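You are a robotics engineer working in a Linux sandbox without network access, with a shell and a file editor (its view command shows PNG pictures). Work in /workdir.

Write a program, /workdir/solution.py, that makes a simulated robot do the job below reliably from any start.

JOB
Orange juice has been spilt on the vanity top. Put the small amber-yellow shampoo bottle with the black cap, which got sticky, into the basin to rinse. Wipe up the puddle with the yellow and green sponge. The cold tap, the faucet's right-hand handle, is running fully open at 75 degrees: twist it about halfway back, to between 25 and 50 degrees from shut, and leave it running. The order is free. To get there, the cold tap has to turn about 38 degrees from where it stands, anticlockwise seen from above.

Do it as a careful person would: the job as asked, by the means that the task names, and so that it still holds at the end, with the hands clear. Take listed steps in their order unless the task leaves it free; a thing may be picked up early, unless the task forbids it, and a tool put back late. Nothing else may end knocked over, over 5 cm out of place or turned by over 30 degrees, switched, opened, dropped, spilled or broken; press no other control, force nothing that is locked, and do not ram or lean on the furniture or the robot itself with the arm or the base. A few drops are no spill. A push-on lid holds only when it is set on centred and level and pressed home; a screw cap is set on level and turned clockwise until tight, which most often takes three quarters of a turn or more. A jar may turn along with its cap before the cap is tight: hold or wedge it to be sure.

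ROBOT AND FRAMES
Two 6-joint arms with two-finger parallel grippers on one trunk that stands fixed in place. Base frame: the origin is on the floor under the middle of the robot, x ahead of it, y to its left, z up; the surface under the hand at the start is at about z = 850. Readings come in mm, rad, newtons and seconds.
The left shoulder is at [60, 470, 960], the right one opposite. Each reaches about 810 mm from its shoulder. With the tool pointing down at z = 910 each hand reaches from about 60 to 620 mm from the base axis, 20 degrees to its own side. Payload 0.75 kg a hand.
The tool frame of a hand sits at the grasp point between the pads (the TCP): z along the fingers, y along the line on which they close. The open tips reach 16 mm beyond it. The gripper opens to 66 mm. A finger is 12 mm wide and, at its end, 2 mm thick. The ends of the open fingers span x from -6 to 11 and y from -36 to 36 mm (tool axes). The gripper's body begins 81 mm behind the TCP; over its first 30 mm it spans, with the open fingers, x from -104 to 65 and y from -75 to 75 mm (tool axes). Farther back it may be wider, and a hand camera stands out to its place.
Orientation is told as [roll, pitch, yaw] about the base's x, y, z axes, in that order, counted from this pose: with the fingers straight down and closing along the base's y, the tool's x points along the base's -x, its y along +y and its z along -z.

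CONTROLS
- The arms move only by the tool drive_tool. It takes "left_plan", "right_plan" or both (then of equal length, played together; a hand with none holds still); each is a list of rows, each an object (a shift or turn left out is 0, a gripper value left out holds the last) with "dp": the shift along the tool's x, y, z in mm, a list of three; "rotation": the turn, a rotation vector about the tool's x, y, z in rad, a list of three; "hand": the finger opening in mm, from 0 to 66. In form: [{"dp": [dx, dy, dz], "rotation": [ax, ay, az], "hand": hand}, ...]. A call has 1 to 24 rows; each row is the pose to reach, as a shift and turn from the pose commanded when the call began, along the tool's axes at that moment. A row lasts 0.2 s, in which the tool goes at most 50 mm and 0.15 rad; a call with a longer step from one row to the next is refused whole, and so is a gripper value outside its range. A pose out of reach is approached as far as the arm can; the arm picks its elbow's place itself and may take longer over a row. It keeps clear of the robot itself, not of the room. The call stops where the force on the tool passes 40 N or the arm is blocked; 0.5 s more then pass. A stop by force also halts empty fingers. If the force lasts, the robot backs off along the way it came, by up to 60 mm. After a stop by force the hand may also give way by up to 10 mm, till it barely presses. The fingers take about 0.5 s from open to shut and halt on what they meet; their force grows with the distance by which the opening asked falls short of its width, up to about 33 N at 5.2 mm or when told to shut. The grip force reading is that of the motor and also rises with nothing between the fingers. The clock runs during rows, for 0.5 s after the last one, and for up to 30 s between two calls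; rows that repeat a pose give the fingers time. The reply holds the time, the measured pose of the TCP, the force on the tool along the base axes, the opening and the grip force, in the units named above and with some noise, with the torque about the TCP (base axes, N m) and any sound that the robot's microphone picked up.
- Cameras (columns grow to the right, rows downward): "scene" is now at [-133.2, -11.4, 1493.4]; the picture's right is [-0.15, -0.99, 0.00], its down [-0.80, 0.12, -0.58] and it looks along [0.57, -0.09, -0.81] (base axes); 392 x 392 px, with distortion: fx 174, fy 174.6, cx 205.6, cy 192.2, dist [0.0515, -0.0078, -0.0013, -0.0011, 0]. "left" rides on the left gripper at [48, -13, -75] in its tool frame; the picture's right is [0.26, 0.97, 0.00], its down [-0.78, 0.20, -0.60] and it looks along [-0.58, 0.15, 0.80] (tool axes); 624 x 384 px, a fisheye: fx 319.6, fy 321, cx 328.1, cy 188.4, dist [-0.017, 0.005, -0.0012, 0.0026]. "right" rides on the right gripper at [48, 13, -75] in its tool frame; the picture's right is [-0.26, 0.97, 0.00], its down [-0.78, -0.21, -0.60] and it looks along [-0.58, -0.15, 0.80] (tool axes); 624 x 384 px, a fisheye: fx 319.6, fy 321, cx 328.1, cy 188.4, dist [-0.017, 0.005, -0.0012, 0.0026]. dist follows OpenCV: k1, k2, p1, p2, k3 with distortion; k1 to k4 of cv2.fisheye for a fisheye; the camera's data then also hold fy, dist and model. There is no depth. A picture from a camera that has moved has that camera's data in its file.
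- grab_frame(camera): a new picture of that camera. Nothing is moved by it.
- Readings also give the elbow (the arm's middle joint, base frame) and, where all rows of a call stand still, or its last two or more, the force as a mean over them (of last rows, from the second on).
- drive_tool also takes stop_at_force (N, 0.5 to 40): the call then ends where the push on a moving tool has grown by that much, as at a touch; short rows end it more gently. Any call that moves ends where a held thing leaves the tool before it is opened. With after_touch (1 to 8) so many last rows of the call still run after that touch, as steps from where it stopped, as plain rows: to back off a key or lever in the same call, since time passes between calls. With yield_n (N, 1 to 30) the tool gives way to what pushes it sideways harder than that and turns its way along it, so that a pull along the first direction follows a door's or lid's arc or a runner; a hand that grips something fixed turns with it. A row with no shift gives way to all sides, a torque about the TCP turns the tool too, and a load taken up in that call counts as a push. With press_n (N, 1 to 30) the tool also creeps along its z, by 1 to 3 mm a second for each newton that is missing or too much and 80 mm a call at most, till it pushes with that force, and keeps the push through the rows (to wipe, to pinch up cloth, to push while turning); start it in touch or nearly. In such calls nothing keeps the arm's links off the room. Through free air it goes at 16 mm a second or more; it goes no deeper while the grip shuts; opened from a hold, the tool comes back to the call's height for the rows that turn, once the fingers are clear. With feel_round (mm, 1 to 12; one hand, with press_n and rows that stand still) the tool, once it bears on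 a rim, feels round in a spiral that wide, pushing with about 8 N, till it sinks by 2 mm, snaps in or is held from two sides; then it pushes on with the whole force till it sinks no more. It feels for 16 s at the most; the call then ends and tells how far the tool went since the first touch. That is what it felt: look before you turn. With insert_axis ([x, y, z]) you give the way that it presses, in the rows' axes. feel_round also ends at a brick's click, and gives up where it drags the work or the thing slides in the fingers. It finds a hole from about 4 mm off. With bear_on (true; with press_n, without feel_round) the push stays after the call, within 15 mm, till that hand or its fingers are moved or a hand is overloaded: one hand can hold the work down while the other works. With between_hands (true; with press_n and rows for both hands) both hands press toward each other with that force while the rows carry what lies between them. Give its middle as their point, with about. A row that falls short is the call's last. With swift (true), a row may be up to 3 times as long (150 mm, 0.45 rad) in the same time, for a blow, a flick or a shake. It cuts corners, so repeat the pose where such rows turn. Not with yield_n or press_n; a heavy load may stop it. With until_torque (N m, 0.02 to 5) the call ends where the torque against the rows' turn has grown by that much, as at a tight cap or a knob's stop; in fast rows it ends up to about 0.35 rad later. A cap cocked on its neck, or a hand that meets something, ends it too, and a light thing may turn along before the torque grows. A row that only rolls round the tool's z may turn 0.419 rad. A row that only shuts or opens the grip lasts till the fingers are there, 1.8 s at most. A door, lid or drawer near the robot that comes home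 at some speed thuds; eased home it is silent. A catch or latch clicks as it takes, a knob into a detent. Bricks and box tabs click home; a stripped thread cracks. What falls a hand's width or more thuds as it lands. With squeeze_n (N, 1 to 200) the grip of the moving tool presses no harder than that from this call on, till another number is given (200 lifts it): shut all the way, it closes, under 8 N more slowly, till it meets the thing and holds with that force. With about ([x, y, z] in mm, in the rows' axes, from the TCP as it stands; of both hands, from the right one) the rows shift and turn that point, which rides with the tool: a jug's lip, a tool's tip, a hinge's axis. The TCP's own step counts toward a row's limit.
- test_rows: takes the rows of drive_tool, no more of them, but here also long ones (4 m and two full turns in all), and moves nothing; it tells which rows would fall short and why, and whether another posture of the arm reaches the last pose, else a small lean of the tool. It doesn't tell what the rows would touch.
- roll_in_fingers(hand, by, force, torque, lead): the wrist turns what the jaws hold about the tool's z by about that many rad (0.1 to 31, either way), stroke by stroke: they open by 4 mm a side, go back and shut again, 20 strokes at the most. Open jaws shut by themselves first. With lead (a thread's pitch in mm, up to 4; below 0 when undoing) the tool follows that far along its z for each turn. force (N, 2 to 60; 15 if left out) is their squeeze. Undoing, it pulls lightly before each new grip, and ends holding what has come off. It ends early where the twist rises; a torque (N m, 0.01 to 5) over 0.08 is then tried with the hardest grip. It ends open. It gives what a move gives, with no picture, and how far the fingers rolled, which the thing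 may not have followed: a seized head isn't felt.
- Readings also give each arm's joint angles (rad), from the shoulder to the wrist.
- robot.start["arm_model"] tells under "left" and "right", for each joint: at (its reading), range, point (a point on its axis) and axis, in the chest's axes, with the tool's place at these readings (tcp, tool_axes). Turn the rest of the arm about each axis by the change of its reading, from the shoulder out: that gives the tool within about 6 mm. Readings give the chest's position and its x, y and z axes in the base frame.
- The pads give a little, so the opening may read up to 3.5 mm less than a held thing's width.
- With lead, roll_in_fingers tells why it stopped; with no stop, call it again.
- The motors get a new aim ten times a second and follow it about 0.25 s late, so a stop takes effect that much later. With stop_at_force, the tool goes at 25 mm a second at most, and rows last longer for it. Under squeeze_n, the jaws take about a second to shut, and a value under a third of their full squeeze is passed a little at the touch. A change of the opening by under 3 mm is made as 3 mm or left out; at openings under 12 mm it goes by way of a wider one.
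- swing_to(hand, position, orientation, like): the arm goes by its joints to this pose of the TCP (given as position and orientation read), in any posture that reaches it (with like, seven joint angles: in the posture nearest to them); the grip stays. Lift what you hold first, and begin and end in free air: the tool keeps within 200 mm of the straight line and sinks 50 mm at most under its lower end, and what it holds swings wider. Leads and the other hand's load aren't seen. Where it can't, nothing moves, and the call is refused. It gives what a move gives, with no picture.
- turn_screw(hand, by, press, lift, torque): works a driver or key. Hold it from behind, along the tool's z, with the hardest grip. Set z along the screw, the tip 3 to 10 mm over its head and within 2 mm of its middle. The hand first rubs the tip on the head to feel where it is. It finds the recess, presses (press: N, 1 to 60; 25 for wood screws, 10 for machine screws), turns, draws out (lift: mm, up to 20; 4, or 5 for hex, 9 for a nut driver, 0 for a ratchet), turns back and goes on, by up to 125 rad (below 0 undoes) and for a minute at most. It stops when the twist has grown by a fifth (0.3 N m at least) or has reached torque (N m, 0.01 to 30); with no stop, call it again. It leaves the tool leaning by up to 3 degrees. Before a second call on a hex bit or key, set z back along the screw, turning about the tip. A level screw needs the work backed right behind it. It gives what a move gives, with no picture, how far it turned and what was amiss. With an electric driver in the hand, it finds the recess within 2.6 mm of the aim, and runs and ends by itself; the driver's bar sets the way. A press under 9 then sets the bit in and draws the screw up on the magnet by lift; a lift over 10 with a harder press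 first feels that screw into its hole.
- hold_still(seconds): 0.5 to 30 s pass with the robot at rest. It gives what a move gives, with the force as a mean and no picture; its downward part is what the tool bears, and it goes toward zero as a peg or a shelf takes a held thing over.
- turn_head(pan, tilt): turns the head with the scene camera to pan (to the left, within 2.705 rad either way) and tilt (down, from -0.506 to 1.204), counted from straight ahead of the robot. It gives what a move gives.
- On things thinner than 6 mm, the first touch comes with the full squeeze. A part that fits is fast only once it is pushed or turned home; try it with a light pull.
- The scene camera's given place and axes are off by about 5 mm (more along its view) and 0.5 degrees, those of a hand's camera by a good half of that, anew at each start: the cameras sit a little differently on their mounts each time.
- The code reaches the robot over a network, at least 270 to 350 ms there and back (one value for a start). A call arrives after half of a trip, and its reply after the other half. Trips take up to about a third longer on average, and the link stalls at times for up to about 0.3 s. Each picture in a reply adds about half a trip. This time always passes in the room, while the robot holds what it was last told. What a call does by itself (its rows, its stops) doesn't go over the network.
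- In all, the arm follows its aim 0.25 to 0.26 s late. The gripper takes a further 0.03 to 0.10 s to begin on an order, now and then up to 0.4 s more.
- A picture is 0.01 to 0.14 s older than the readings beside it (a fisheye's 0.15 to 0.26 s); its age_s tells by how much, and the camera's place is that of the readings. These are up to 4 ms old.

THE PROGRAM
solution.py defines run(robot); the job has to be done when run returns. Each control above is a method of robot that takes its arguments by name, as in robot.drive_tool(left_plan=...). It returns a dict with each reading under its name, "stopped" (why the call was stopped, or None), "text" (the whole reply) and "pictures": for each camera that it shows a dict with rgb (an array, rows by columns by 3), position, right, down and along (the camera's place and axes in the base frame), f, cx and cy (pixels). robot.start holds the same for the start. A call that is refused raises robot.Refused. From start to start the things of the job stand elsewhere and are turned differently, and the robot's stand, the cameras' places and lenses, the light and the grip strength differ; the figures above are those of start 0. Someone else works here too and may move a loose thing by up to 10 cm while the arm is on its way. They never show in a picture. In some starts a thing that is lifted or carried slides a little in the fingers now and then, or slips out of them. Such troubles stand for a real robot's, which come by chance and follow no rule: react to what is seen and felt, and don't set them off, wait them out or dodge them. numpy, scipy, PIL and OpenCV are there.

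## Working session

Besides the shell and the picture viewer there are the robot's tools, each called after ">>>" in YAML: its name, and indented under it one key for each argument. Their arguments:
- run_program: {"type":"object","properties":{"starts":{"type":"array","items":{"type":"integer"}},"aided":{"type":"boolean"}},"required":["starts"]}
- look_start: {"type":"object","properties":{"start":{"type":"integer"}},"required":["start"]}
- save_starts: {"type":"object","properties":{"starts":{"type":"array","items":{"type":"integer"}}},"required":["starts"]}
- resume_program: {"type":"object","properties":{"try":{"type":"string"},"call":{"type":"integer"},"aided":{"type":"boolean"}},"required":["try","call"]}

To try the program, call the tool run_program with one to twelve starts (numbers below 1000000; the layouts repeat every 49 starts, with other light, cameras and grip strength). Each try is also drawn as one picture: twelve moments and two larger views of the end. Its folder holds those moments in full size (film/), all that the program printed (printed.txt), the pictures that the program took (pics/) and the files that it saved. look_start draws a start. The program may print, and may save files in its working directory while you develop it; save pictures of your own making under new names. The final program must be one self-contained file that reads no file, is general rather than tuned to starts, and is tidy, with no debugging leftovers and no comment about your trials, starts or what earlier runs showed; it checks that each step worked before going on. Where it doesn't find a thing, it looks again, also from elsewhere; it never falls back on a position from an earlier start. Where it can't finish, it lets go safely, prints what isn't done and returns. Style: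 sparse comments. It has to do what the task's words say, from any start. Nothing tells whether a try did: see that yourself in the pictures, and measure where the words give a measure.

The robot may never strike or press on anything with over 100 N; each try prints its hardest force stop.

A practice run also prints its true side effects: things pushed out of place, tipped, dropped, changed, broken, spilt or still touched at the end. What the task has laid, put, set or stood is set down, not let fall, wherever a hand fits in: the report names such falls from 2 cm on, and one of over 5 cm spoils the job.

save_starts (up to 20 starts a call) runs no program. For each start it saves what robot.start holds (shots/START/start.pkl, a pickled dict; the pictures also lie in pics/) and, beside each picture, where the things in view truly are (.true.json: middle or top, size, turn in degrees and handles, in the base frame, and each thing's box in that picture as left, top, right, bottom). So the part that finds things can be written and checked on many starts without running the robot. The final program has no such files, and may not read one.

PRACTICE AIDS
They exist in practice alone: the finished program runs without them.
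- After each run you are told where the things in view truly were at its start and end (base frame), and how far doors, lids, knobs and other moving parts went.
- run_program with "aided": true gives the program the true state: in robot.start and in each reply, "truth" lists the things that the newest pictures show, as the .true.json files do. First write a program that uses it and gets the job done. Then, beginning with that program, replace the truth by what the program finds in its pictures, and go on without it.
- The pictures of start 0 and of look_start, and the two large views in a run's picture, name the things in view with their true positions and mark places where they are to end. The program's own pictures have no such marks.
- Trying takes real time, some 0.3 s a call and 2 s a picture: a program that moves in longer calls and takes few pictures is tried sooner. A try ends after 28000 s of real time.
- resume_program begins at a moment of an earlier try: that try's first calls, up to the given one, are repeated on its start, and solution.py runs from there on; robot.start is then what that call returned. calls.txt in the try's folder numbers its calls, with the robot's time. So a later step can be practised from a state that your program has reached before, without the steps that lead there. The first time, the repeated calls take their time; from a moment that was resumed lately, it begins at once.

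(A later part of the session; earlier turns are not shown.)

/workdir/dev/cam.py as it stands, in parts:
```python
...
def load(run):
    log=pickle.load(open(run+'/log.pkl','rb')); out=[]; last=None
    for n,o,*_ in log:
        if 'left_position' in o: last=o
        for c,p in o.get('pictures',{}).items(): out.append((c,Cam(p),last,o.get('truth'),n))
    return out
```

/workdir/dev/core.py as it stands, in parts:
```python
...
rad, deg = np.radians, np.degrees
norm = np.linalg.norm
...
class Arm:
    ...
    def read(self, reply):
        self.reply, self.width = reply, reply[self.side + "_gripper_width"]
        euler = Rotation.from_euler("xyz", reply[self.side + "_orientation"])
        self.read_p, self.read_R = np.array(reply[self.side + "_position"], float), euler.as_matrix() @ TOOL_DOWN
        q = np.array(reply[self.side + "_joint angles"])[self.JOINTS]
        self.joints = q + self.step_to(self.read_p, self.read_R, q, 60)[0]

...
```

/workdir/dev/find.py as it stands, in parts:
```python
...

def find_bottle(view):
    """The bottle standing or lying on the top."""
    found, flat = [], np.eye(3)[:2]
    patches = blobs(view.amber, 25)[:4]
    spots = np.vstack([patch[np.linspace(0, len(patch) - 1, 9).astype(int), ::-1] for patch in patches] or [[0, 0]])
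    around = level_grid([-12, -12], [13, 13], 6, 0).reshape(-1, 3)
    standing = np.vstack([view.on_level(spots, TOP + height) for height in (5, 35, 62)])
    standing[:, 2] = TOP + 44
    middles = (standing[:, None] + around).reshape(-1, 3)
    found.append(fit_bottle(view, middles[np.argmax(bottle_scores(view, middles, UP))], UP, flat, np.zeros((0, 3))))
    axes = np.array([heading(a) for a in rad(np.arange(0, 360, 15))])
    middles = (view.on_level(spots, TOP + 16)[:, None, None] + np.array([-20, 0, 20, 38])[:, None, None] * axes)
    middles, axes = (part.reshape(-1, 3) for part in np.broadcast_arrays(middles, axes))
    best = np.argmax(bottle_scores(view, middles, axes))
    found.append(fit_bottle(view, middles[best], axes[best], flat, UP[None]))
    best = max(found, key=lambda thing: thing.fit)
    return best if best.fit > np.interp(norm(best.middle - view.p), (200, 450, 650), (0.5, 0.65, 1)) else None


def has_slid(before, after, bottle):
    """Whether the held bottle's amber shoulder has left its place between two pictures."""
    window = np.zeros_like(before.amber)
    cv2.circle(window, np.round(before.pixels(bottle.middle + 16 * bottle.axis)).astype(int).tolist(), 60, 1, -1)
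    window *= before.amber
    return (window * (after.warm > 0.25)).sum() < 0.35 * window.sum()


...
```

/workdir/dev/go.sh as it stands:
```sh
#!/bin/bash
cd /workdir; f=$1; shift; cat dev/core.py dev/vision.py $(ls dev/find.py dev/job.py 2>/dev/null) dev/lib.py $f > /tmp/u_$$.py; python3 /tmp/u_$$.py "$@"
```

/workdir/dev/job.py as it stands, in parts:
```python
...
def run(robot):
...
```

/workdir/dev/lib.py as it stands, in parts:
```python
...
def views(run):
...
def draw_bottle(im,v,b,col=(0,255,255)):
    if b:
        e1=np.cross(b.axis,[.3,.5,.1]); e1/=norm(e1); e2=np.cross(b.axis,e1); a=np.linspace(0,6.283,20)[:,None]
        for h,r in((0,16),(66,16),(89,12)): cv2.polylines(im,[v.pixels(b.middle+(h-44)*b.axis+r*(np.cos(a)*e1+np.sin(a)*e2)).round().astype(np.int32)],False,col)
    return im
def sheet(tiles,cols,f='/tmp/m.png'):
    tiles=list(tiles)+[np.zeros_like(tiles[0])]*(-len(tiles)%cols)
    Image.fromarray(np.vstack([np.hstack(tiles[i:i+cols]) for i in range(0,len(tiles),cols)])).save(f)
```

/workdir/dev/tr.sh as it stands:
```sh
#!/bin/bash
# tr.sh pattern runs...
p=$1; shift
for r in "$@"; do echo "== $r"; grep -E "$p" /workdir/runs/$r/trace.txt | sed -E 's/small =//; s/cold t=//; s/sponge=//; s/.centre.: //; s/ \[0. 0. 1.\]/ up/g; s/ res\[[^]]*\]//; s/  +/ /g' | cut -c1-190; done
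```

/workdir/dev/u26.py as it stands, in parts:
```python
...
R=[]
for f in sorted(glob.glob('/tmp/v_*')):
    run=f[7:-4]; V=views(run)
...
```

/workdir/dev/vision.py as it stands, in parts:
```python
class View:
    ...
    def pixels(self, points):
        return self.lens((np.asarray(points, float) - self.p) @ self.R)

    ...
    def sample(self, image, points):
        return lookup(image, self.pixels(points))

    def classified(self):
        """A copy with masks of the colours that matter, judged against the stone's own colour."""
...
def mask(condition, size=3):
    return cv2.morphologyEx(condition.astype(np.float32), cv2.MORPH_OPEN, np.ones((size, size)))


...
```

```bash
cd /workdir; dev/tr.sh 'DROP|pick|carry|search|bottle_in|near_bottle|SLID|lowered|STOP|unmatched|inhand|handover' 023_start15 023_start16 023_start19 023_start20
```

```text
== 023_start15
[ 11 21.7] bottle_in (view(m1 p[ 418.7 -158.2 1007.1])) -> T([ 462.3 -149.5 894. ] up 0.77) {[463.0, -150.0, 893.0], 'tilt': 0}
[ 11 21.7] search (bottle [ 463. -151.5 894. ]) -> T([ 462.3 -149.5 894. ] up 0.77) {[463.0, -150.0, 893.0], 'tilt': 0}
[ 11 21.7] handover_spot () -> [314. 79. 850.] 
[ 13 25.9] near_bottle T([ 463.2 -149.1 894. ] up 0.85) {[463.0, -150.0, 893.0], 'tilt': 0}
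[ 15 32.3] pick (R T([ 462.3 -149.5 894. ] up 0.77) 20) -> (T([ 463.2 -149.1 894. ] up 0.85) True) {[464.0, -150.0, 893.0], 'tilt': 0}
[ 18 37.9] DROPPED 154.6417044187961 {[501.0, -106.0, 866.0], 'tilt': 90}
[ 21 40.6] near_bottle None {[503.0, -107.0, 866.0], 'tilt': 90}
[ 21 40.6] bottle_in (view(m1 p[ 475.2 -142.3 970.8])) -> None {[503.0, -107.0, 866.0], 'tilt': 90}
[ 23 43.9] bottle_in (view(m1 p[ 444.2 -151.3 1009.1])) -> T([ 480.9 -127.5 866. ] [ 0.92 -0.4 0. ] 0.60) {[503.0, -107.0, 866.0], 'tilt': 90}
[ 23 43.9] search (bottle [ 488.3 -144.7 917.4]) -> T([ 480.9 -127.5 866. ] [ 0.92 -0.4 0. ] 0.60) {[503.0, -107.0, 866.0], 'tilt': 90}
[ 23 43.9] handover_spot () -> [314. 79. 850.] 
[ 25 49.5] near_bottle T([ 501.9 -105.5 866. ] [0.39 0.92 0. ] 0.70) {[503.0, -107.0, 866.0], 'tilt': 90}
[ 28 57.1] near_bottle T([ 503.1 -124.1 866. ] [-0.67 -0.74 0. ] 0.51) {[503.0, -107.0, 866.0], 'tilt': 90}
[ 33 64.0] near_bottle T([ 483.5 -120.6 866. ] [ 0.71 -0.71 0. ] 0.58) {[503.0, -107.0, 866.0], 'tilt': 90}
[ 36 71.6] near_bottle T([ 502.4 -106.5 866. ] [0.41 0.91 0. ] 0.71) {[503.0, -107.0, 866.0], 'tilt': 90}
[ 36 71.6] pick (R T([ 480.9 -127.5 866. ] [ 0.92 -0.4 0. ] 0.60) 14) -> (T([ 502.4 -106.5 866. ] [0.41 0.91 0. ] 0.71) False) {[503.0, -107.0, 866.0], 'tilt': 90}
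[ 37 71.6] near_bottle T([ 502.3 -106.5 866. ] [0.41 0.91 0. ] 0.72) {[503.0, -107.0, 866.0], 'tilt': 90}
[ 37 71.6] bottle_in (view(m1 p[ 459.5 -135.6 971. ])) -> T([ 502.3 -106.5 866. ] [0.41 0.91 0. ] 0.72) {[503.0, -107.0, 866.0], 'tilt': 90}
[ 37 71.6] handover_spot () -> [314. 79. 850.] 
[ 40 82.5] near_bottle T([ 479.3 -128.4 866. ] [ 0.94 -0.34 0. ] 0.55) {[503.0, -107.0, 866.0], 'tilt': 90}
[ 43 90.2] near_bottle T([ 480.7 -126.9 866. ] [ 0.94 -0.34 0. ] 0.53) {[503.0, -107.0, 866.0], 'tilt': 90}
[ 49 104.2] pick (R T([ 502.3 -106.5 866. ] [0.41 0.91 0. ] 0.72) 12) -> (T([ 480.7 -126.9 866. ] [ 0.94 -0.34 0. ] 0.53) False) {[512.0, -99.0, 866.0], 'tilt': 90}
[ 50 104.2] near_bottle T([ 506.1 -113.1 866. ] [-0.39 -0.92 0. ] 0.58) {[512.0, -99.0, 866.0], 'tilt': 90}
[ 50 104.2] bottle_in (view(m1 p[ 459.6 -140.4 967.8])) -> T([ 506.1 -113.1 866. ] [-0.39 -0.92 0. ] 0.58) {[512.0, -99.0, 866.0], 'tilt': 90}
[ 50 104.2] handover_spot () -> [314. 79. 850.] 
[ 53 111.9] near_bottle T([ 489. -121.5 866. ] [ 0.98 -0.2 0. ] 0.58) {[512.0, -99.0, 866.0], 'tilt': 90}
[ 56 118.8] near_bottle T([ 488.5 -119.9 866. ] [ 0.97 -0.25 0. ] 0.51) {[512.0, -99.0, 866.0], 'tilt': 90}
[ 62 132.2] pick (R T([ 506.1 -113.1 866. ] [-0.39 -0.92 0. ] 0.58) 16) -> (T([ 488.5 -119.9 866. ] [ 0.97 -0.25 0. ] 0.51) False) {[533.0, -91.0, 866.0], 'tilt': 90}
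[ 63 132.2] near_bottle T([ 524.1 -105.5 866. ] [-0.35 -0.94 0. ] 0.62) {[533.0, -91.0, 866.0], 'tilt': 90}
[ 63 132.2] bottle_in (view(m1 p[ 463.8 -137.6 970.3])) -> T([ 524.1 -105.5 866. ] [-0.35 -0.94 0. ] 0.62) {[533.0, -91.0, 866.0], 'tilt': 90}
[ 63 132.2] handover_spot () -> [314. 79. 850.] 
[ 66 140.5] near_bottle None {[533.0, -91.0, 866.0], 'tilt': 90}
[ 66 140.5] pick (R T([ 524.1 -105.5 866. ] [-0.35 -0.94 0. ] 0.62) 16) -> (T([ 524.1 -105.5 866. ] [-0.35 -0.94 0. ] 0.62) False) {[533.0, -91.0, 866.0], 'tilt': 90}
[ 67 140.5] near_bottle T([ 524.9 -107.7 866. ] [-0.43 -0.9 0. ] 0.60) {[533.0, -91.0, 866.0], 'tilt': 90}
[ 67 140.5] bottle_in (view(m1 p[ 503.7 -115.5 974.6])) -> T([ 524.9 -107.7 866. ] [-0.43 -0.9 0. ] 0.60) {[533.0, -91.0, 866.0], 'tilt': 90}
[ 67 140.5] handover_spot () -> [314. 79. 850.] 
[ 71 148.0] near_bottle T([ 524.6 -107.4 866. ] [-0.41 -0.91 0. ] 0.61) {[533.0, -91.0, 866.0], 'tilt': 90}
[ 75 156.2] pick (R T([ 524.9 -107.7 866. ] [-0.43 -0.9 0. ] 0.60) 16) -> (T([ 524.6 -107.4 866. ] [-0.41 -0.91 0. ] 0.61) True) {[534.0, -91.0, 866.0], 'tilt': 90}
[ 76 156.2] inhand right w 29.5 tool [-8.9 -0.8 8.1] {[534.0, -91.0, 866.0], 'tilt': 90}
[ 79 159.8] inhand right w 31.8 tool [-3.6 -0.7 22.1] {[534.0, -94.0, 896.0], 'tilt': 119}
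[ 81 163.1] inhand right w 29.2 tool [-3.5 -0.2 22.4] {[479.0, -45.0, 896.0], 'tilt': 119}
[ 83 166.3] inhand right w 29.2 tool [-3.6 -0.2 21.5] {[426.0, 2.0, 897.0], 'tilt': 119}
[ 86 170.9] inhand right w 29.2 tool [-3.4 -0.6 22.2] {[374.0, 47.0, 895.0], 'tilt': 120}
[ 88 174.0] inhand right w 29.2 tool [-3.4 -0.3 21.7] {[315.0, 96.0, 895.0], 'tilt': 119}
[ 95 184.0] lowered [1.3 0.1 7.7] [2.3, -3.5, 14.8] w 29.0 {[316.0, 99.0, 866.0], 'tilt': 90}
[ 95 184.0] carry (R T([ 524.6 -107.4 866. ] [-0.41 -0.91 0. ] 0.61) [314. 79. 850.] R(yaw94 lean16)) -> None {[316.0, 99.0, 866.0], 'tilt': 90}
[ 99 189.8] near_bottle None {[314.0, 99.0, 866.0], 'tilt': 90}
[ 99 189.8] bottle_in (view(m1 p[292.8 58.2 950.3])) -> None {[314.0, 99.0, 866.0], 'tilt': 90}
[101 193.9] bottle_in (view(m1 p[ 266.7 41.5 1004.8])) -> None {[314.0, 99.0, 866.0], 'tilt': 90}
[103 197.2] bottle_in (view(m1 p[ 279.6 -6. 1002.2])) -> T([313.8 78.7 866. ] [ 0.06 -1. 0. ] 0.54) {[314.0, 99.0, 866.0], 'tilt': 90}
[103 197.2] search (bottle [314.8 87.1 879.1]) -> T([313.8 78.7 866. ] [ 0.06 -1. 0. ] 0.54) {[314.0, 99.0, 866.0], 'tilt': 90}
[109 210.6] near_bottle T([314.4 82.5 866. ] [ 0.05 -1. 0. ] 0.56) {[314.0, 99.0, 866.0], 'tilt': 90}
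[112 217.7] pick (L T([313.8 78.7 866. ] [ 0.06 -1. 0. ] 0.54) 0) -> (T([314.4 82.5 866. ] [ 0.05 -1. 0. ] 0.56) True) {[313.0, 99.0, 866.0], 'tilt': 90}
[113 217.7] inhand left w 28.2 tool [13.1 -0.4 2.3] {[313.0, 99.0, 866.0], 'tilt': 90}
[116 221.4] inhand left w 28.2 tool [13. -0.7 2.3] {[314.0, 99.0, 910.0], 'tilt': 90}
[118 224.5] inhand left w 28.2 tool [12.6 -0.7 1.9] {[362.0, 156.0, 912.0], 'tilt': 91}
[129 242.3] lowered [ 5.9 -0.1 -2. ] [5.9, 2.7, 24.9] w 27.5 {[509.0, 332.0, 698.0], 'tilt': 90}
[129 242.3] carry (L T([314.4 82.5 866. ] [ 0.05 -1. 0. ] 0.56) [504. 316. 682.] R(yaw-90 lean0)) -> None {[509.0, 332.0, 698.0], 'tilt': 90}
[133 248.8] bottle_in (view(m1 p[501.5 315.6 949.5])) -> T([515.6 318.7 727. ] up 1.00) {[513.0, 332.0, 698.0], 'tilt': 91}
== 023_start16
[ 11 23.2] bottle_in (view(m1 p[ 357. -123.9 1006.6])) -> T([ 399.1 -112.6 894. ] up 0.85) {[401.0, -115.0, 893.0], 'tilt': 0}
[ 11 23.2] search (bottle [ 399. -112.7 894. ]) -> T([ 399.1 -112.6 894. ] up 0.85) {[401.0, -115.0, 893.0], 'tilt': 0}
[ 11 23.2] handover_spot () -> [314. 79. 850.] 
[ 13 27.1] near_bottle T([ 398.4 -113.3 894. ] up 0.93) {[401.0, -115.0, 893.0], 'tilt': 0}
[ 16 34.6] pick (R T([ 399.1 -112.6 894. ] up 0.85) 20) -> (T([ 398.4 -113.3 894. ] up 0.93) True) {[402.0, -117.0, 893.0], 'tilt': 1}
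[ 19 40.8] DROPPED 355.60779897159335 {[375.0, -157.0, 866.0], 'tilt': 90}
[ 22 44.0] near_bottle None {[335.0, -153.0, 866.0], 'tilt': 90}
[ 22 44.0] bottle_in (view(m1 p[ 399. -167.3 978.5])) -> None {[335.0, -153.0, 866.0], 'tilt': 90}
[ 24 48.9] bottle_in (view(m1 p[ 380.1 -120.1 1005. ])) -> None {[335.0, -153.0, 866.0], 'tilt': 90}
[ 26 51.9] bottle_in (view(m1 p[ 384.3 -185.8 1004.3])) -> T([ 333.4 -134.4 866. ] [0.15 0.99 0. ] 0.56) {[335.0, -153.0, 866.0], 'tilt': 90}
[ 26 51.9] search (bottle [ 423.5 -109.9 915.8]) -> T([ 333.4 -134.4 866. ] [0.15 0.99 0. ] 0.56) {[335.0, -153.0, 866.0], 'tilt': 90}
[ 26 51.9] handover_spot () -> [314. 79. 850.] 
[ 29 58.4] near_bottle T([ 333.8 -135.6 866. ] [0.11 0.99 0. ] 0.64) {[335.0, -153.0, 866.0], 'tilt': 90}
[ 31 65.0] pick (R T([ 333.4 -134.4 866. ] [0.15 0.99 0. ] 0.56) 12) -> (T([ 333.8 -135.6 866. ] [0.11 0.99 0. ] 0.64) True) {[334.0, -153.0, 866.0], 'tilt': 90}
[ 32 65.0] inhand right w 29.4 tool [15.2 -2.9 3.5] {[334.0, -153.0, 866.0], 'tilt': 90}
[ 34 67.7] inhand right w 29.4 tool [15. -2.9 3.6] {[333.0, -154.0, 906.0], 'tilt': 89}
[ 36 70.9] inhand right w 29.3 tool [15. -2.6 3.1] {[328.0, -80.0, 913.0], 'tilt': 90}
[ 38 74.0] inhand right w 29.1 tool [14.9 -2.3 2.4] {[322.0, -10.0, 911.0], 'tilt': 90}
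[ 40 76.9] inhand right w 29.0 tool [14.8 -2.1 2.2] {[319.0, 64.0, 910.0], 'tilt': 90}
[ 47 87.1] lowered [ 2.3 3.9 -1.6] [10.0, 17.7, 15.9] w 29.0 {[320.0, 66.0, 866.0], 'tilt': 90}
[ 47 87.1] carry (R T([ 333.8 -135.6 866. ] [0.11 0.99 0. ] 0.64) [314. 79. 850.] R(yaw99 lean12)) -> None {[320.0, 66.0, 866.0], 'tilt': 90}
[ 51 93.2] near_bottle T([315.1 64.1 866. ] [ 0.14 -0.99 0. ] 0.70) {[317.0, 66.0, 866.0], 'tilt': 90}
[ 51 93.2] bottle_in (view(m1 p[302.1 54.5 955.5])) -> T([315.1 64.1 866. ] [ 0.14 -0.99 0. ] 0.70) {[317.0, 66.0, 866.0], 'tilt': 90}
[ 56 106.7] near_bottle T([316. 62.3 866. ] [ 0.14 -0.99 0. ] 0.61) {[317.0, 66.0, 866.0], 'tilt': 90}
[ 58 113.5] pick (L T([315.1 64.1 866. ] [ 0.14 -0.99 0. ] 0.70) 0) -> (T([316. 62.3 866. ] [ 0.14 -0.99 0. ] 0.61) True) {[315.0, 65.0, 867.0], 'tilt': 90}
[ 59 113.5] inhand left w 27.4 tool [1. 2.8 0.5] {[315.0, 65.0, 867.0], 'tilt': 90}
[ 61 116.2] inhand left w 27.4 tool [1.8 2.9 0.9] {[314.0, 69.0, 906.0], 'tilt': 91}
[ 63 119.5] inhand left w 27.4 tool [1.8 2.2 1.3] {[364.0, 131.0, 910.0], 'tilt': 90}
[ 74 137.6] lowered [ 4.2 -1. 2.4] [-13.2, 6.2, 24.1] w 27.2 {[508.0, 320.0, 703.0], 'tilt': 82}
[ 74 137.6] carry (L T([316. 62.3 866. ] [ 0.14 -0.99 0. ] 0.61) [504. 316. 682.] R(yaw-90 lean0)) -> None {[508.0, 320.0, 703.0], 'tilt': 82}
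[ 78 144.3] bottle_in (view(m1 p[499.5 315.6 975.8])) -> T([485.7 315.6 727. ] up 1.00) {[485.0, 318.0, 698.0], 'tilt': 90}
== 023_start19
[ 11 21.7] bottle_in (view(m1 p[ 324.3 -243.4 1010. ])) -> T([ 366.9 -234.4 894. ] up 0.93) {[366.0, -238.0, 893.0], 'tilt': 0}
[ 11 21.7] search (bottle [ 366.3 -236.9 894. ]) -> T([ 366.9 -234.4 894. ] up 0.93) {[366.0, -238.0, 893.0], 'tilt': 0}
[ 11 21.7] handover_spot () -> [314. 79. 850.] 
[ 13 25.2] near_bottle T([ 367. -234.3 894. ] up 0.97) {[366.0, -238.0, 893.0], 'tilt': 0}
[ 15 31.0] pick (R T([ 366.9 -234.4 894. ] up 0.93) 20) -> (T([ 367. -234.3 894. ] up 0.97) True) {[366.0, -238.0, 893.0], 'tilt': 1}
[ 18 37.4] DROPPED 322.54781018805505 {[376.0, -293.0, 866.0], 'tilt': 90}
[ 21 40.5] near_bottle None {[388.0, -302.0, 866.0], 'tilt': 90}
[ 21 40.5] bottle_in (view(m1 p[ 339.6 -283.9 978.7])) -> None {[388.0, -302.0, 866.0], 'tilt': 90}
[ 23 45.0] bottle_in (view(m1 p[ 342.8 -242.3 1002.8])) -> T([ 385.9 -300.5 866. ] [-0.61 -0.79 0. ] 0.83) {[388.0, -302.0, 866.0], 'tilt': 90}
[ 23 45.0] search (bottle [ 387.4 -232.2 909.6]) -> T([ 385.9 -300.5 866. ] [-0.61 -0.79 0. ] 0.83) {[388.0, -302.0, 866.0], 'tilt': 90}
[ 23 45.0] handover_spot () -> [314. 79. 850.] 
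[ 26 49.8] near_bottle T([ 397.4 -286. 866. ] [0.6 0.8 0. ] 0.64) {[388.0, -302.0, 866.0], 'tilt': 90}
[ 29 53.8] near_bottle T([ 396.5 -286.8 866. ] [0.62 0.78 0. ] 0.68) {[388.0, -302.0, 866.0], 'tilt': 90}
[ 31 60.3] pick (R T([ 385.9 -300.5 866. ] [-0.61 -0.79 0. ] 0.83) 16) -> (T([ 396.5 -286.8 866. ] [0.62 0.78 0. ] 0.68) True) {[388.0, -303.0, 866.0], 'tilt': 90}
[ 32 60.3] inhand right w 29.2 tool [15.1 -3.2 0.7] {[388.0, -303.0, 866.0], 'tilt': 90}
[ 34 62.6] inhand right w 29.2 tool [14.8 -2.6 0.9] {[387.0, -303.0, 911.0], 'tilt': 90}
[ 36 65.7] inhand right w 29.2 tool [14.9 -2.5 0.8] {[372.0, -232.0, 908.0], 'tilt': 90}
[ 38 68.9] inhand right w 29.2 tool [14.5 -2.5 0.7] {[361.0, -159.0, 912.0], 'tilt': 91}
[ 40 72.0] inhand right w 29.2 tool [14.9 -2.5 1.3] {[344.0, -86.0, 907.0], 'tilt': 90}
[ 42 74.7] inhand right w 29.2 tool [14.3 -1.9 1.4] {[331.0, -11.0, 909.0], 'tilt': 90}
[ 44 77.5] inhand right w 29.2 tool [13.9 -2.3 1.5] {[318.0, 63.0, 910.0], 'tilt': 90}
[ 51 87.2] lowered [0.2 2.4 0.1] [5.8, 13.0, 15.2] w 29.2 {[316.0, 64.0, 866.0], 'tilt': 90}
[ 51 87.2] carry (R T([ 396.5 -286.8 866. ] [0.62 0.78 0. ] 0.68) [314. 79. 850.] R(yaw89 lean16)) -> None {[316.0, 64.0, 866.0], 'tilt': 90}
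[ 55 92.9] near_bottle T([315. 63.3 866. ] [-0.01 -1. 0. ] 0.74) {[318.0, 64.0, 866.0], 'tilt': 91}
[ 55 92.9] bottle_in (view(m1 p[303.2 46.9 958.2])) -> T([315. 63.3 866. ] [-0.01 -1. 0. ] 0.74) {[318.0, 64.0, 866.0], 'tilt': 91}
[ 62 108.3] near_bottle T([315.1 62.2 866. ] [-0.05 -1. 0. ] 0.71) {[318.0, 64.0, 866.0], 'tilt': 91}
[ 66 116.6] pick (L T([315. 63.3 866. ] [-0.01 -1. 0. ] 0.74) 0) -> (T([315.1 62.2 866. ] [-0.05 -1. 0. ] 0.71) True) {[318.0, 63.0, 867.0], 'tilt': 91}
[ 67 116.6] inhand left w 27.3 tool [-3.2 1.7 -0.4] {[318.0, 63.0, 867.0], 'tilt': 91}
[ 70 119.9] inhand left w 27.3 tool [-3.1 1.3 -1.2] {[318.0, 62.0, 912.0], 'tilt': 91}
[ 72 122.7] inhand left w 27.3 tool [-2.9 1.3 -0.6] {[365.0, 126.0, 912.0], 'tilt': 91}
[ 83 140.1] lowered [ 3.9 -1.3 -0.4] [-12.5, 5.6, 22.8] w 26.5 {[512.0, 317.0, 703.0], 'tilt': 82}
[ 83 140.1] carry (L T([315.1 62.2 866. ] [-0.05 -1. 0. ] 0.71) [504. 316. 682.] R(yaw-90 lean0)) -> None {[512.0, 317.0, 703.0], 'tilt': 82}
[ 87 147.6] bottle_in (view(m1 p[488.2 321.4 951.8])) -> T([506.5 323.2 727. ] up 1.00) {[512.0, 317.0, 703.0], 'tilt': 82}
== 023_start20
[ 11 21.9] bottle_in (view(m1 p[ 430.3 -244.9 1004.9])) -> T([ 469.5 -248. 894. ] up 0.91) {[469.0, -253.0, 893.0], 'tilt': 0}
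[ 11 21.9] search (bottle [ 468.9 -248.9 894. ]) -> T([ 469.5 -248. 894. ] up 0.91) {[469.0, -253.0, 893.0], 'tilt': 0}
[ 11 21.9] handover_spot () -> [310. 98. 850.] 
[ 13 25.7] near_bottle T([ 469.7 -247.6 894. ] up 0.94) {[469.0, -253.0, 893.0], 'tilt': 0}
[ 15 32.1] pick (R T([ 469.5 -248. 894. ] up 0.91) 20) -> (T([ 469.7 -247.6 894. ] up 0.94) True) {[469.0, -253.0, 893.0], 'tilt': 0}
[ 18 37.2] DROPPED 179.8574313775954 {[539.0, -237.0, 866.0], 'tilt': 91}
[ 21 40.2] near_bottle T([ 537.1 -228.5 866. ] [0.19 0.98 0. ] 0.71) {[539.0, -237.0, 866.0], 'tilt': 91}
[ 21 40.2] bottle_in (view(m1 p[ 471.7 -224.9 971.7])) -> T([ 537.1 -228.5 866. ] [0.19 0.98 0. ] 0.71) {[539.0, -237.0, 866.0], 'tilt': 91}
[ 21 40.2] handover_spot () -> [310. 98. 850.] 
[ 24 46.9] near_bottle None {[539.0, -237.0, 866.0], 'tilt': 91}
[ 24 46.9] pick (R T([ 537.1 -228.5 866. ] [0.19 0.98 0. ] 0.71) 16) -> (T([ 537.1 -228.5 866. ] [0.19 0.98 0. ] 0.71) False) {[539.0, -237.0, 866.0], 'tilt': 91}
[ 25 46.9] near_bottle T([ 534. -249. 866.] [-0.17 -0.98 0. ] 0.56) {[539.0, -237.0, 866.0], 'tilt': 91}
[ 25 46.9] bottle_in (view(m1 p[ 510.5 -244.5 974.5])) -> T([ 534. -249. 866.] [-0.17 -0.98 0. ] 0.56) {[539.0, -237.0, 866.0], 'tilt': 91}
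[ 25 46.9] handover_spot () -> [310. 98. 850.] 
[ 28 52.3] near_bottle T([ 533.3 -249.4 866. ] [-0.22 -0.97 0. ] 0.55) {[539.0, -237.0, 866.0], 'tilt': 91}
[ 31 60.0] pick (R T([ 534. -249. 866.] [-0.17 -0.98 0. ] 0.56) 20) -> (T([ 533.3 -249.4 866. ] [-0.22 -0.97 0. ] 0.55) True) {[542.0, -237.0, 866.0], 'tilt': 90}
[ 32 60.0] inhand right w 29.6 tool [-1.5 -2.7 12.3] {[542.0, -237.0, 866.0], 'tilt': 90}
[ 35 63.8] inhand right w 29.6 tool [-1.6 -2.5 12.4] {[544.0, -236.0, 913.0], 'tilt': 90}
[ 37 67.3] inhand right w 29.6 tool [-1.7 -2.5 12.5] {[496.0, -167.0, 909.0], 'tilt': 90}
[ 39 70.5] inhand right w 29.6 tool [-2.9 -2.4 12.7] {[448.0, -95.0, 914.0], 'tilt': 90}
[ 41 73.8] inhand right w 29.6 tool [-2.9 -1.9 12.6] {[401.0, -26.0, 909.0], 'tilt': 90}
[ 43 77.1] inhand right w 29.6 tool [-3.2 -2.2 12.3] {[354.0, 45.0, 910.0], 'tilt': 90}
[ 45 80.3] inhand right w 29.6 tool [-3.3 -2.7 11. ] {[308.0, 114.0, 910.0], 'tilt': 90}
[ 52 91.0] lowered [ 2.1 2.3 -2.1] [7.6, 13.1, 11.6] w 29.2 {[309.0, 117.0, 866.0], 'tilt': 90}
[ 52 91.0] carry (R T([ 533.3 -249.4 866. ] [-0.22 -0.97 0. ] 0.55) [310. 98. 850.] R(yaw120 lean20)) -> None {[309.0, 117.0, 866.0], 'tilt': 90}
[ 56 97.1] near_bottle T([315. 102.5 866. ] [ 0.42 -0.91 0. ] 0.58) {[311.0, 118.0, 866.0], 'tilt': 90}
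[ 56 97.1] bottle_in (view(m1 p[289.7 71.7 960.7])) -> T([315. 102.5 866. ] [ 0.42 -0.91 0. ] 0.58) {[311.0, 118.0, 866.0], 'tilt': 90}
[ 61 110.8] near_bottle T([313.9 104.2 866. ] [ 0.46 -0.89 0. ] 0.63) {[311.0, 118.0, 866.0], 'tilt': 90}
[ 63 116.8] pick (L T([315. 102.5 866. ] [ 0.42 -0.91 0. ] 0.58) 0) -> (T([313.9 104.2 866. ] [ 0.46 -0.89 0. ] 0.63) True) {[309.0, 117.0, 866.0], 'tilt': 90}
[ 64 116.8] inhand left w 28.4 tool [10.8 2.1 3.1] {[309.0, 117.0, 866.0], 'tilt': 90}
[ 66 119.3] inhand left w 28.4 tool [10.3 2.1 2.7] {[308.0, 118.0, 906.0], 'tilt': 90}
[ 68 122.5] inhand left w 28.1 tool [10.3 2.8 2.3] {[359.0, 171.0, 912.0], 'tilt': 91}
[ 78 138.9] lowered [ 2.9 1.2 -3. ] [-11.9, 8.0, 19.3] w 27.0 {[510.0, 332.0, 698.0], 'tilt': 91}
[ 78 138.9] carry (L T([313.9 104.2 866. ] [ 0.46 -0.89 0. ] 0.63) [500. 320. 682.] R(yaw-90 lean0)) -> None {[510.0, 332.0, 698.0], 'tilt': 91}
[ 82 145.6] bottle_in (view(m1 p[497.8 317.2 961.1])) -> T([501.9 317. 727. ] up 1.00) {[504.0, 332.0, 698.0], 'tilt': 90}
```

View /workdir/runs/023_start15/film.png

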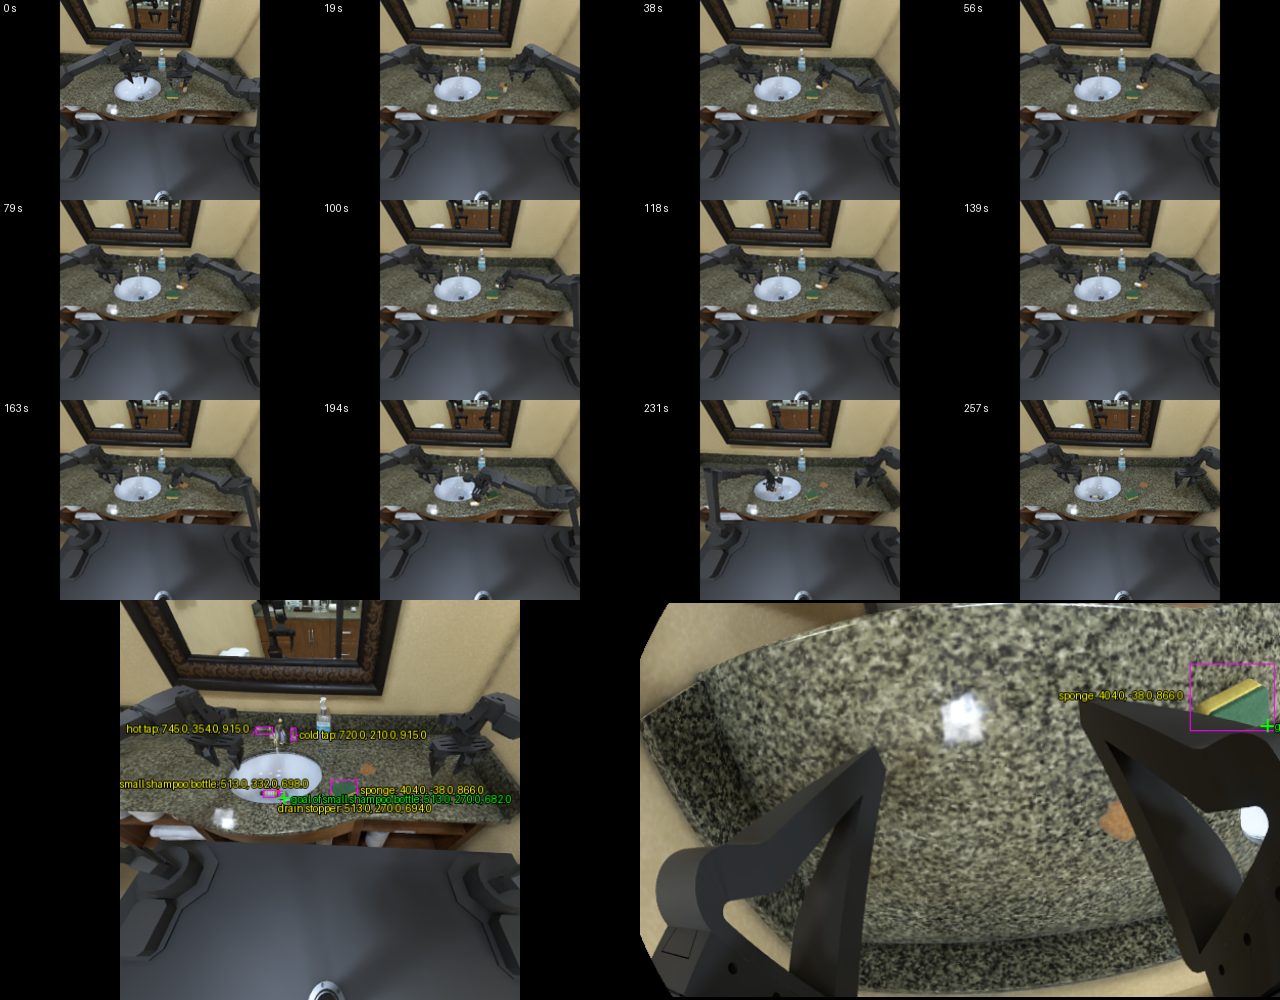

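```bash
cd /workdir && cat > dev/u28.py <<'EOF'
tiles=[]
for run,cs in(('023_start15',(21,23,28,66,99,101)),('023_start16',(22,24,29,56)),('023_start19',(21,26)),('023_start20',(24,28,56,61))):
    V=views(run)
    for c in cs:
        v=V[c].classified(); b=find_bottle(v); t=np.array(v.T['small shampoo bottle']['centre'])
        px=np.clip(v.pixels(t).round().astype(int),[100,100],[524,284]); sl=np.s_[px[1]-100:px[1]+100,px[0]-100:px[0]+100]
        ims=[np.clip(v.rgb*1.3,0,255).astype(np.uint8),draw_bottle((np.dstack([v.amber,v.body*0.4,v.cap])*255).astype(np.uint8),v,b)]
        ims=[i[sl].copy() for i in ims]; cv2.putText(ims[0],f'{run[-2:]} {c}',(2,12),0,0.4,(0,255,255)); tiles+=ims
sheet(tiles,8)
EOF
dev/go.sh dev/u28.py; grep -n -i "stop" runs/023_start16/calls.txt | head
```

```text
(no output)
```

View /tmp/m.png

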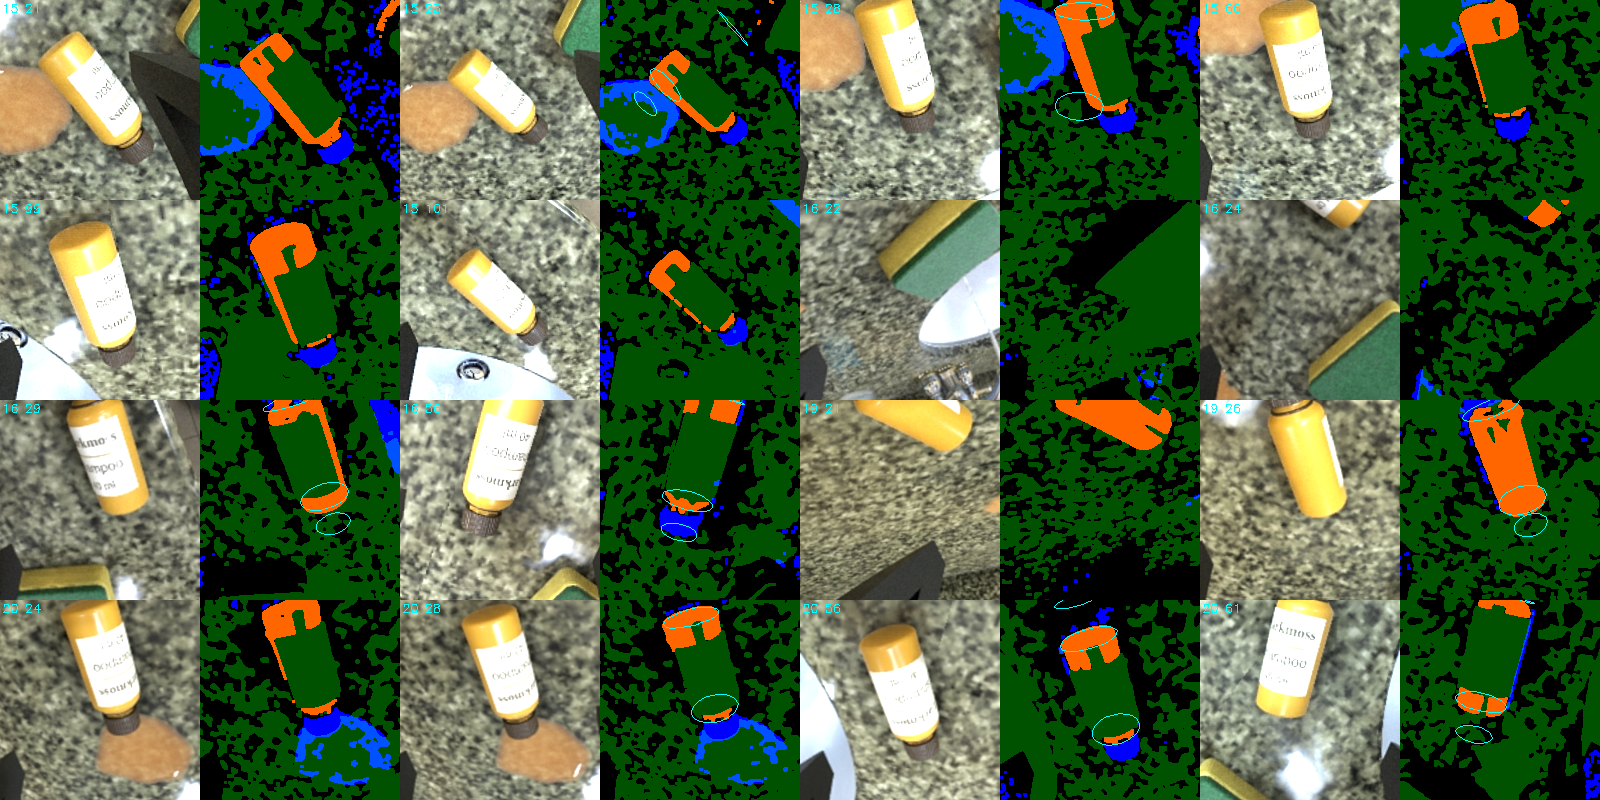

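```bash
cd /workdir && cat > dev/u29.py <<'EOF'
log=pickle.load(open('runs/023_start16/log.pkl','rb'))
for i,(n,o,k) in enumerate(log):
    if o.get('stopped') or i in range(14,20): print(i,n,list(k),o.get('stopped'),o.get('left_force'),o.get('right_force'),o.get('right_position'),o.get('right_gripper_width'))
for run,cs in(('023_start15',(21,99)),('023_start16',(29,56)),('023_start19',(26,)),('023_start20',(24,61)),('022_start11',(39,41,71)),('022_start12',(37,39,66,71)),('022_start14',(40,69,75))):
    V=views(run)
    for c in cs:
        v=V[c].classified(); t=np.array(v.T['small shampoo bottle']['centre']); px=v.pixels(t).round().astype(int)
        sl=np.s_[max(0,px[1]-15):px[1]+15,px[0]-15:px[0]+15]
        k=v.warm[sl]<0.1
        print(run,c,k.sum(),np.array2string(np.percentile(v.light[sl][k],[10,50,90]),precision=2) if k.sum() else '','stone',np.array2string(np.percentile(cv2.GaussianBlur(v.light,(0,0),2)[:150,200:450],[50,75,90]),precision=2))
EOF
dev/go.sh dev/u29.py
```

```text
14 drive_tool ['right_plan'] None [13.3, -7.2, 7.1] [-10.1, -13.1, 1.2] [400.4, -109.2, 886.5] 65.9
15 drive_tool ['right_plan'] None [12.2, -7.6, 7.3] [-12.5, -13.0, -0.7] [404.1, -111.2, 884.3] 65.9
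16 drive_tool ['right_plan', 'squeeze_n'] None [11.8, -6.6, 6.2] [-11.8, -13.1, -0.6] [404.5, -112.4, 884.3] 29.8
17 drive_tool ['right_plan'] None [12.4, -7.6, 6.4] [-0.8, -1.9, -10.8] [404.3, -112.8, 902.5] 29.8
18 drive_tool ['right_plan'] None [13.3, -6.6, 6.1] [7.5, 5.1, 1.3] [423.6, -107.7, 915.4] 29.8
19 drive_tool ['right_plan'] None [12.1, -7.0, 6.7] [1.8, 2.2, 0.8] [424.3, -107.0, 915.5] 65.8
75 drive_tool ['left_plan'] stopped in row 1 (left hand): the force on the tool passed its limit at 55 N (the readings are from after the stop); the commanded pose is now the measured one [3.9, -3.3, 4.3] [4.0, 1.1, 2.8] [332.5, -332.1, 1066.5] 65.9
023_start15 21 802 [0.66 0.85 0.85] stone [0.09 0.23 0.62]
023_start15 99 877 [0.62 0.75 0.76] stone [0.02 0.23 0.6 ]
023_start16 29 900 [0.53 0.82 0.87] stone [0.01 0.18 0.53]
023_start16 56 900 [0.51 0.69 0.7 ] stone [-0.02  0.18  0.55]
023_start19 26 0  stone [0.07 0.23 0.55]
023_start20 24 888 [0.67 0.85 0.91] stone [-0.05  0.13  0.53]
023_start20 61 900 [0.49 0.74 0.76] stone [0.03 0.26 0.58]
022_start11 39 132 [-0.81  0.36  0.66] stone [0.07 0.21 0.35]
022_start11 41 185 [0.46 0.58 0.67] stone [-0.02  0.13  0.27]
022_start11 71 493 [-0.57 -0.53 -0.25] stone [-0.05  0.1   0.26]
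022_start12 37 339 [-0.31  0.44  0.75] stone [0.06 0.21 0.37]
022_start12 39 346 [0.46 0.74 0.8 ] stone [-0.02  0.13  0.34]
022_start12 66 491 [0.36 0.69 0.8 ] stone [0.06 0.21 0.41]
022_start12 71 417 [0.45 0.55 0.64] stone [-0.02  0.13  0.26]
022_start14 40 0  stone [0.05 0.2  0.33]
022_start14 69 0  stone [0.02 0.16 0.29]
022_start14 75 534 [-0.53 -0.48 -0.28] stone [-0.02  0.12  0.24]
```

```bash
cd /workdir && python3 - <<'EOF'
import json,glob
f=glob.glob('shots/0/**/*scene*.true.json',recursive=True)[0]
d=json.load(open(f)); d=d.get('things',d) if isinstance(d,dict) else d
for t in d: print(t)
EOF
```

```text
{'name': 'small shampoo bottle', 'centre': [477.0, -236.0, 893.0], 'size': [32.0, 32.0, 86.0], 'yaw': 89.0, 'tilt': 0, 'foot_top_z': [850.0, 936.0], 'box': [227, 154, 234, 167]}
{'name': 'basin', 'top': [513.0, 220.0, 682.0], 'size': [170.0, 137.0], 'yaw': -90.0}
{'name': 'sponge', 'centre': [608.0, -70.0, 866.0], 'corners': [[645.0, -31.0, 853.0], [586.0, -21.0, 853.0], [571.0, -109.0, 879.0], [630.0, -119.0, 853.0]], 'top_z': 882.0, 'box': [186, 143, 203, 156]}
{'name': 'cold tap', 'centre': [720.0, 160.0, 915.0], 'handles': [[699.0, 155.0, 917.0]], 'moves': 'turns', 'axis': [0.0, 0.0, -1.0], 'pivot': [745.0, 167.0, 910.0], 'now': 75.0, 'shut_open': [0.0, 75.0], 'box': [146, 127, 152, 137]}
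{'name': 'lid', 'centre': [477.0, -236.0, 932.0], 'size': [24.0, 24.0, 14.0], 'yaw': 89.0, 'tilt': 0, 'foot_top_z': [925.0, 939.0]}
```

```bash
cd /workdir && cat > dev/u30.py <<'EOF'
import re,glob
old_scores=bottle_scores
def new_scores(view, middles, axes):
    middles, axes = np.broadcast_arrays(middles, axes)
    side = np.cross(axes, middles - view.p)
    side /= norm(side, axis=1, keepdims=True)
    frames = np.stack([axes, side, np.cross(axes, side)], 1)

    def band(heights, radius, angles, image):
        h, a = (part.ravel() for part in np.meshgrid(heights, rad(angles)))
        points = np.c_[h - 44, radius * np.sin(a), radius * np.cos(a)]
        return view.sample(image, middles[:, None] + points @ frames).mean(1)

    front, back = np.arange(-80, 81, 20), np.arange(100, 261, 20)
    if axes[0,2]>0.7: return old_scores(view,middles,axes)
    amber = (2*band([3, 8], 15, front, view.amber) + band([61, 64], 14.5, front, view.amber)) / 3
    body = band(np.arange(14, 58, 7), 15, front, view.solid)
    cap = band([79, 83, 86], 11, front, view.cap)
    around = band(np.arange(2, 68, 6), 19, [-90, 90], view.solid)
    stray = band([76, 80, 84], 11.5, front, view.solid)
    return 0.3*amber+0.45*body+0.25*cap-0.25*around-0.25*stray
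src=open('dev/find.py').read(); src=src[src.index('def find_bottle(view)'):src.index('def has_slid')]; src=re.sub(r'return best if.*','return best',src).replace('def find_bottle','def fb'); exec(src)
R=[]
for f in sorted(glob.glob('/tmp/v_*')):
    run=f[7:-4]; V=views(run)
    for c in sorted(V):
        t=V[c].T.get('small shampoo bottle')
        if not t or V[c].width<60: continue
        tc=np.array(t['centre']); row=[]
        if 900<tc[2]: continue
        v=V[c].classified(); v.solid=np.maximum(v.amber,mask(cv2.GaussianBlur(v.light,(0,0),2)>0.4,5))
        for bottle_scores in(old_scores,new_scores):
            b=fb(v); row+=[b.fit-np.interp(norm(b.middle - v.p), (200, 450, 650), (0.5, 0.65, 1)),norm(b.middle-tc)]
        R.append(row+[t['tilt']>45 and tc[2]>800])
        if R[-1][-1] or (row[3]>15 and row[2]>-0.08): print(run,c,v.side[0],'d%.0f'%norm(tc-v.p),np.array2string(np.array(row),precision=2),t['tilt'],b.axis[2])
EOF
time dev/go.sh dev/u30.py
```

```text
010_start3 86 r d490 [ -0.16 478.61  -0.05 464.85] 0 0.0
019_start18 0 l d415 [-0.12 28.71  0.   28.59] 0 0.0
019_start18 4 l d448 [-0.24 31.56 -0.07 29.38] 0 0.0
020_start5 -1 r d366 [-0.04  2.87 -0.05 34.44] 0 0.0
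020_start7 0 l d371 [ 0.09  1.4   0.08 43.06] 0 0.0
020_start8 6 r d304 [-0.09 36.85 -0.08 36.73] 0 0.0
021_start10 4 l d396 [ 0.12  2.62  0.15 42.81] 0 0.0
023_start15 8 l d374 [ 0.08  2.92  0.13 43.76] 0 0.0
023_start15 21 r d200 [-0.01 41.    0.41  3.48] 90 0.0
023_start15 23 r d250 [ 0.08 30.13  0.38  1.12] 90 0.0
023_start15 25 r d205 [0.2  1.85 0.39 0.49] 90 0.0
023_start15 28 r d196 [ 0.01 17.09  0.43  2.48] 90 0.0
023_start15 33 r d195 [ 0.08 23.83  0.42  2.43] 90 0.0
023_start15 36 r d198 [0.21 0.78 0.39 0.49] 90 0.0
023_start15 37 r d198 [0.22 0.79 0.39 0.48] 90 0.0
023_start15 40 r d195 [ 0.05 31.96  0.44  2.53] 90 0.0
023_start15 43 r d204 [ 0.03 29.86  0.37  3.11] 90 0.0
023_start15 50 r d203 [ 0.08 15.28  0.36  1.08] 90 0.0
023_start15 53 r d198 [ 0.08 32.21  0.45  2.31] 90 0.0
023_start15 56 r d209 [ 0.01 31.41  0.41  2.35] 90 0.0
023_start15 63 r d217 [ 0.11 17.    0.25  0.48] 90 0.0
023_start15 66 r d199 [-0.05 22.12  0.39  1.21] 90 0.0
023_start15 67 r d199 [ 0.1  18.54  0.4   0.95] 90 0.0
023_start15 71 r d199 [ 0.11 18.46  0.39  3.23] 90 0.0
023_start15 99 r d183 [-0.02 30.16  0.34  2.16] 90 0.0
023_start15 101 r d246 [-0.01  1.42  0.31  0.66] 90 0.0
023_start15 103 r d263 [ 0.01 20.34  0.29  0.7 ] 90 0.0
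023_start15 109 l d186 [ 0.06 16.49  0.16  2.11] 90 0.0
023_start16 22 r d160 [ -0.36 140.8   -0.36 140.8 ] 90 1.0
023_start16 24 r d216 [-0.17 54.93 -0.17 54.93] 90 1.0
023_start16 26 r d222 [ 0.04 18.68 -0.01  4.58] 90 0.0
023_start16 29 r d191 [ 0.14 17.48  0.18  4.28] 90 0.0
023_start16 51 r d174 [0.2  2.71 0.29 2.46] 90 0.0
023_start16 56 l d192 [0.11 3.89 0.25 3.91] 90 0.0
023_start19 21 r d183 [-0.02 18.61  0.01  4.65] 90 0.0
023_start19 23 r d236 [0.31 2.56 0.42 3.11] 90 0.0
023_start19 26 r d192 [ 0.14 18.54  0.26  2.55] 90 0.0
023_start19 29 r d189 [ 0.18 17.41  0.22  2.84] 90 0.0
023_start19 55 r d176 [0.24 3.12 0.29 3.05] 91 0.0
023_start19 62 l d185 [0.21 3.42 0.39 3.33] 91 0.0
023_start19 87 l d325 [ -0.01 165.52  -0.08 173.91] 82 0.0
023_start20 21 r d219 [0.2  8.68 0.34 8.55] 91 0.0
023_start20 24 r d197 [-0.13 26.16  0.39  9.22] 91 0.0
023_start20 25 r d197 [ 0.06 13.01  0.37  7.04] 91 0.0
023_start20 28 r d202 [ 0.05 13.65  0.35  5.16] 91 0.0
023_start20 56 r d197 [ 0.08 16.03  0.31  4.66] 90 0.0
023_start20 61 l d189 [ 0.13 14.13  0.14  6.08] 90 0.0
real	0m50.593s
user	0m50.460s
sys	0m1.066s
```

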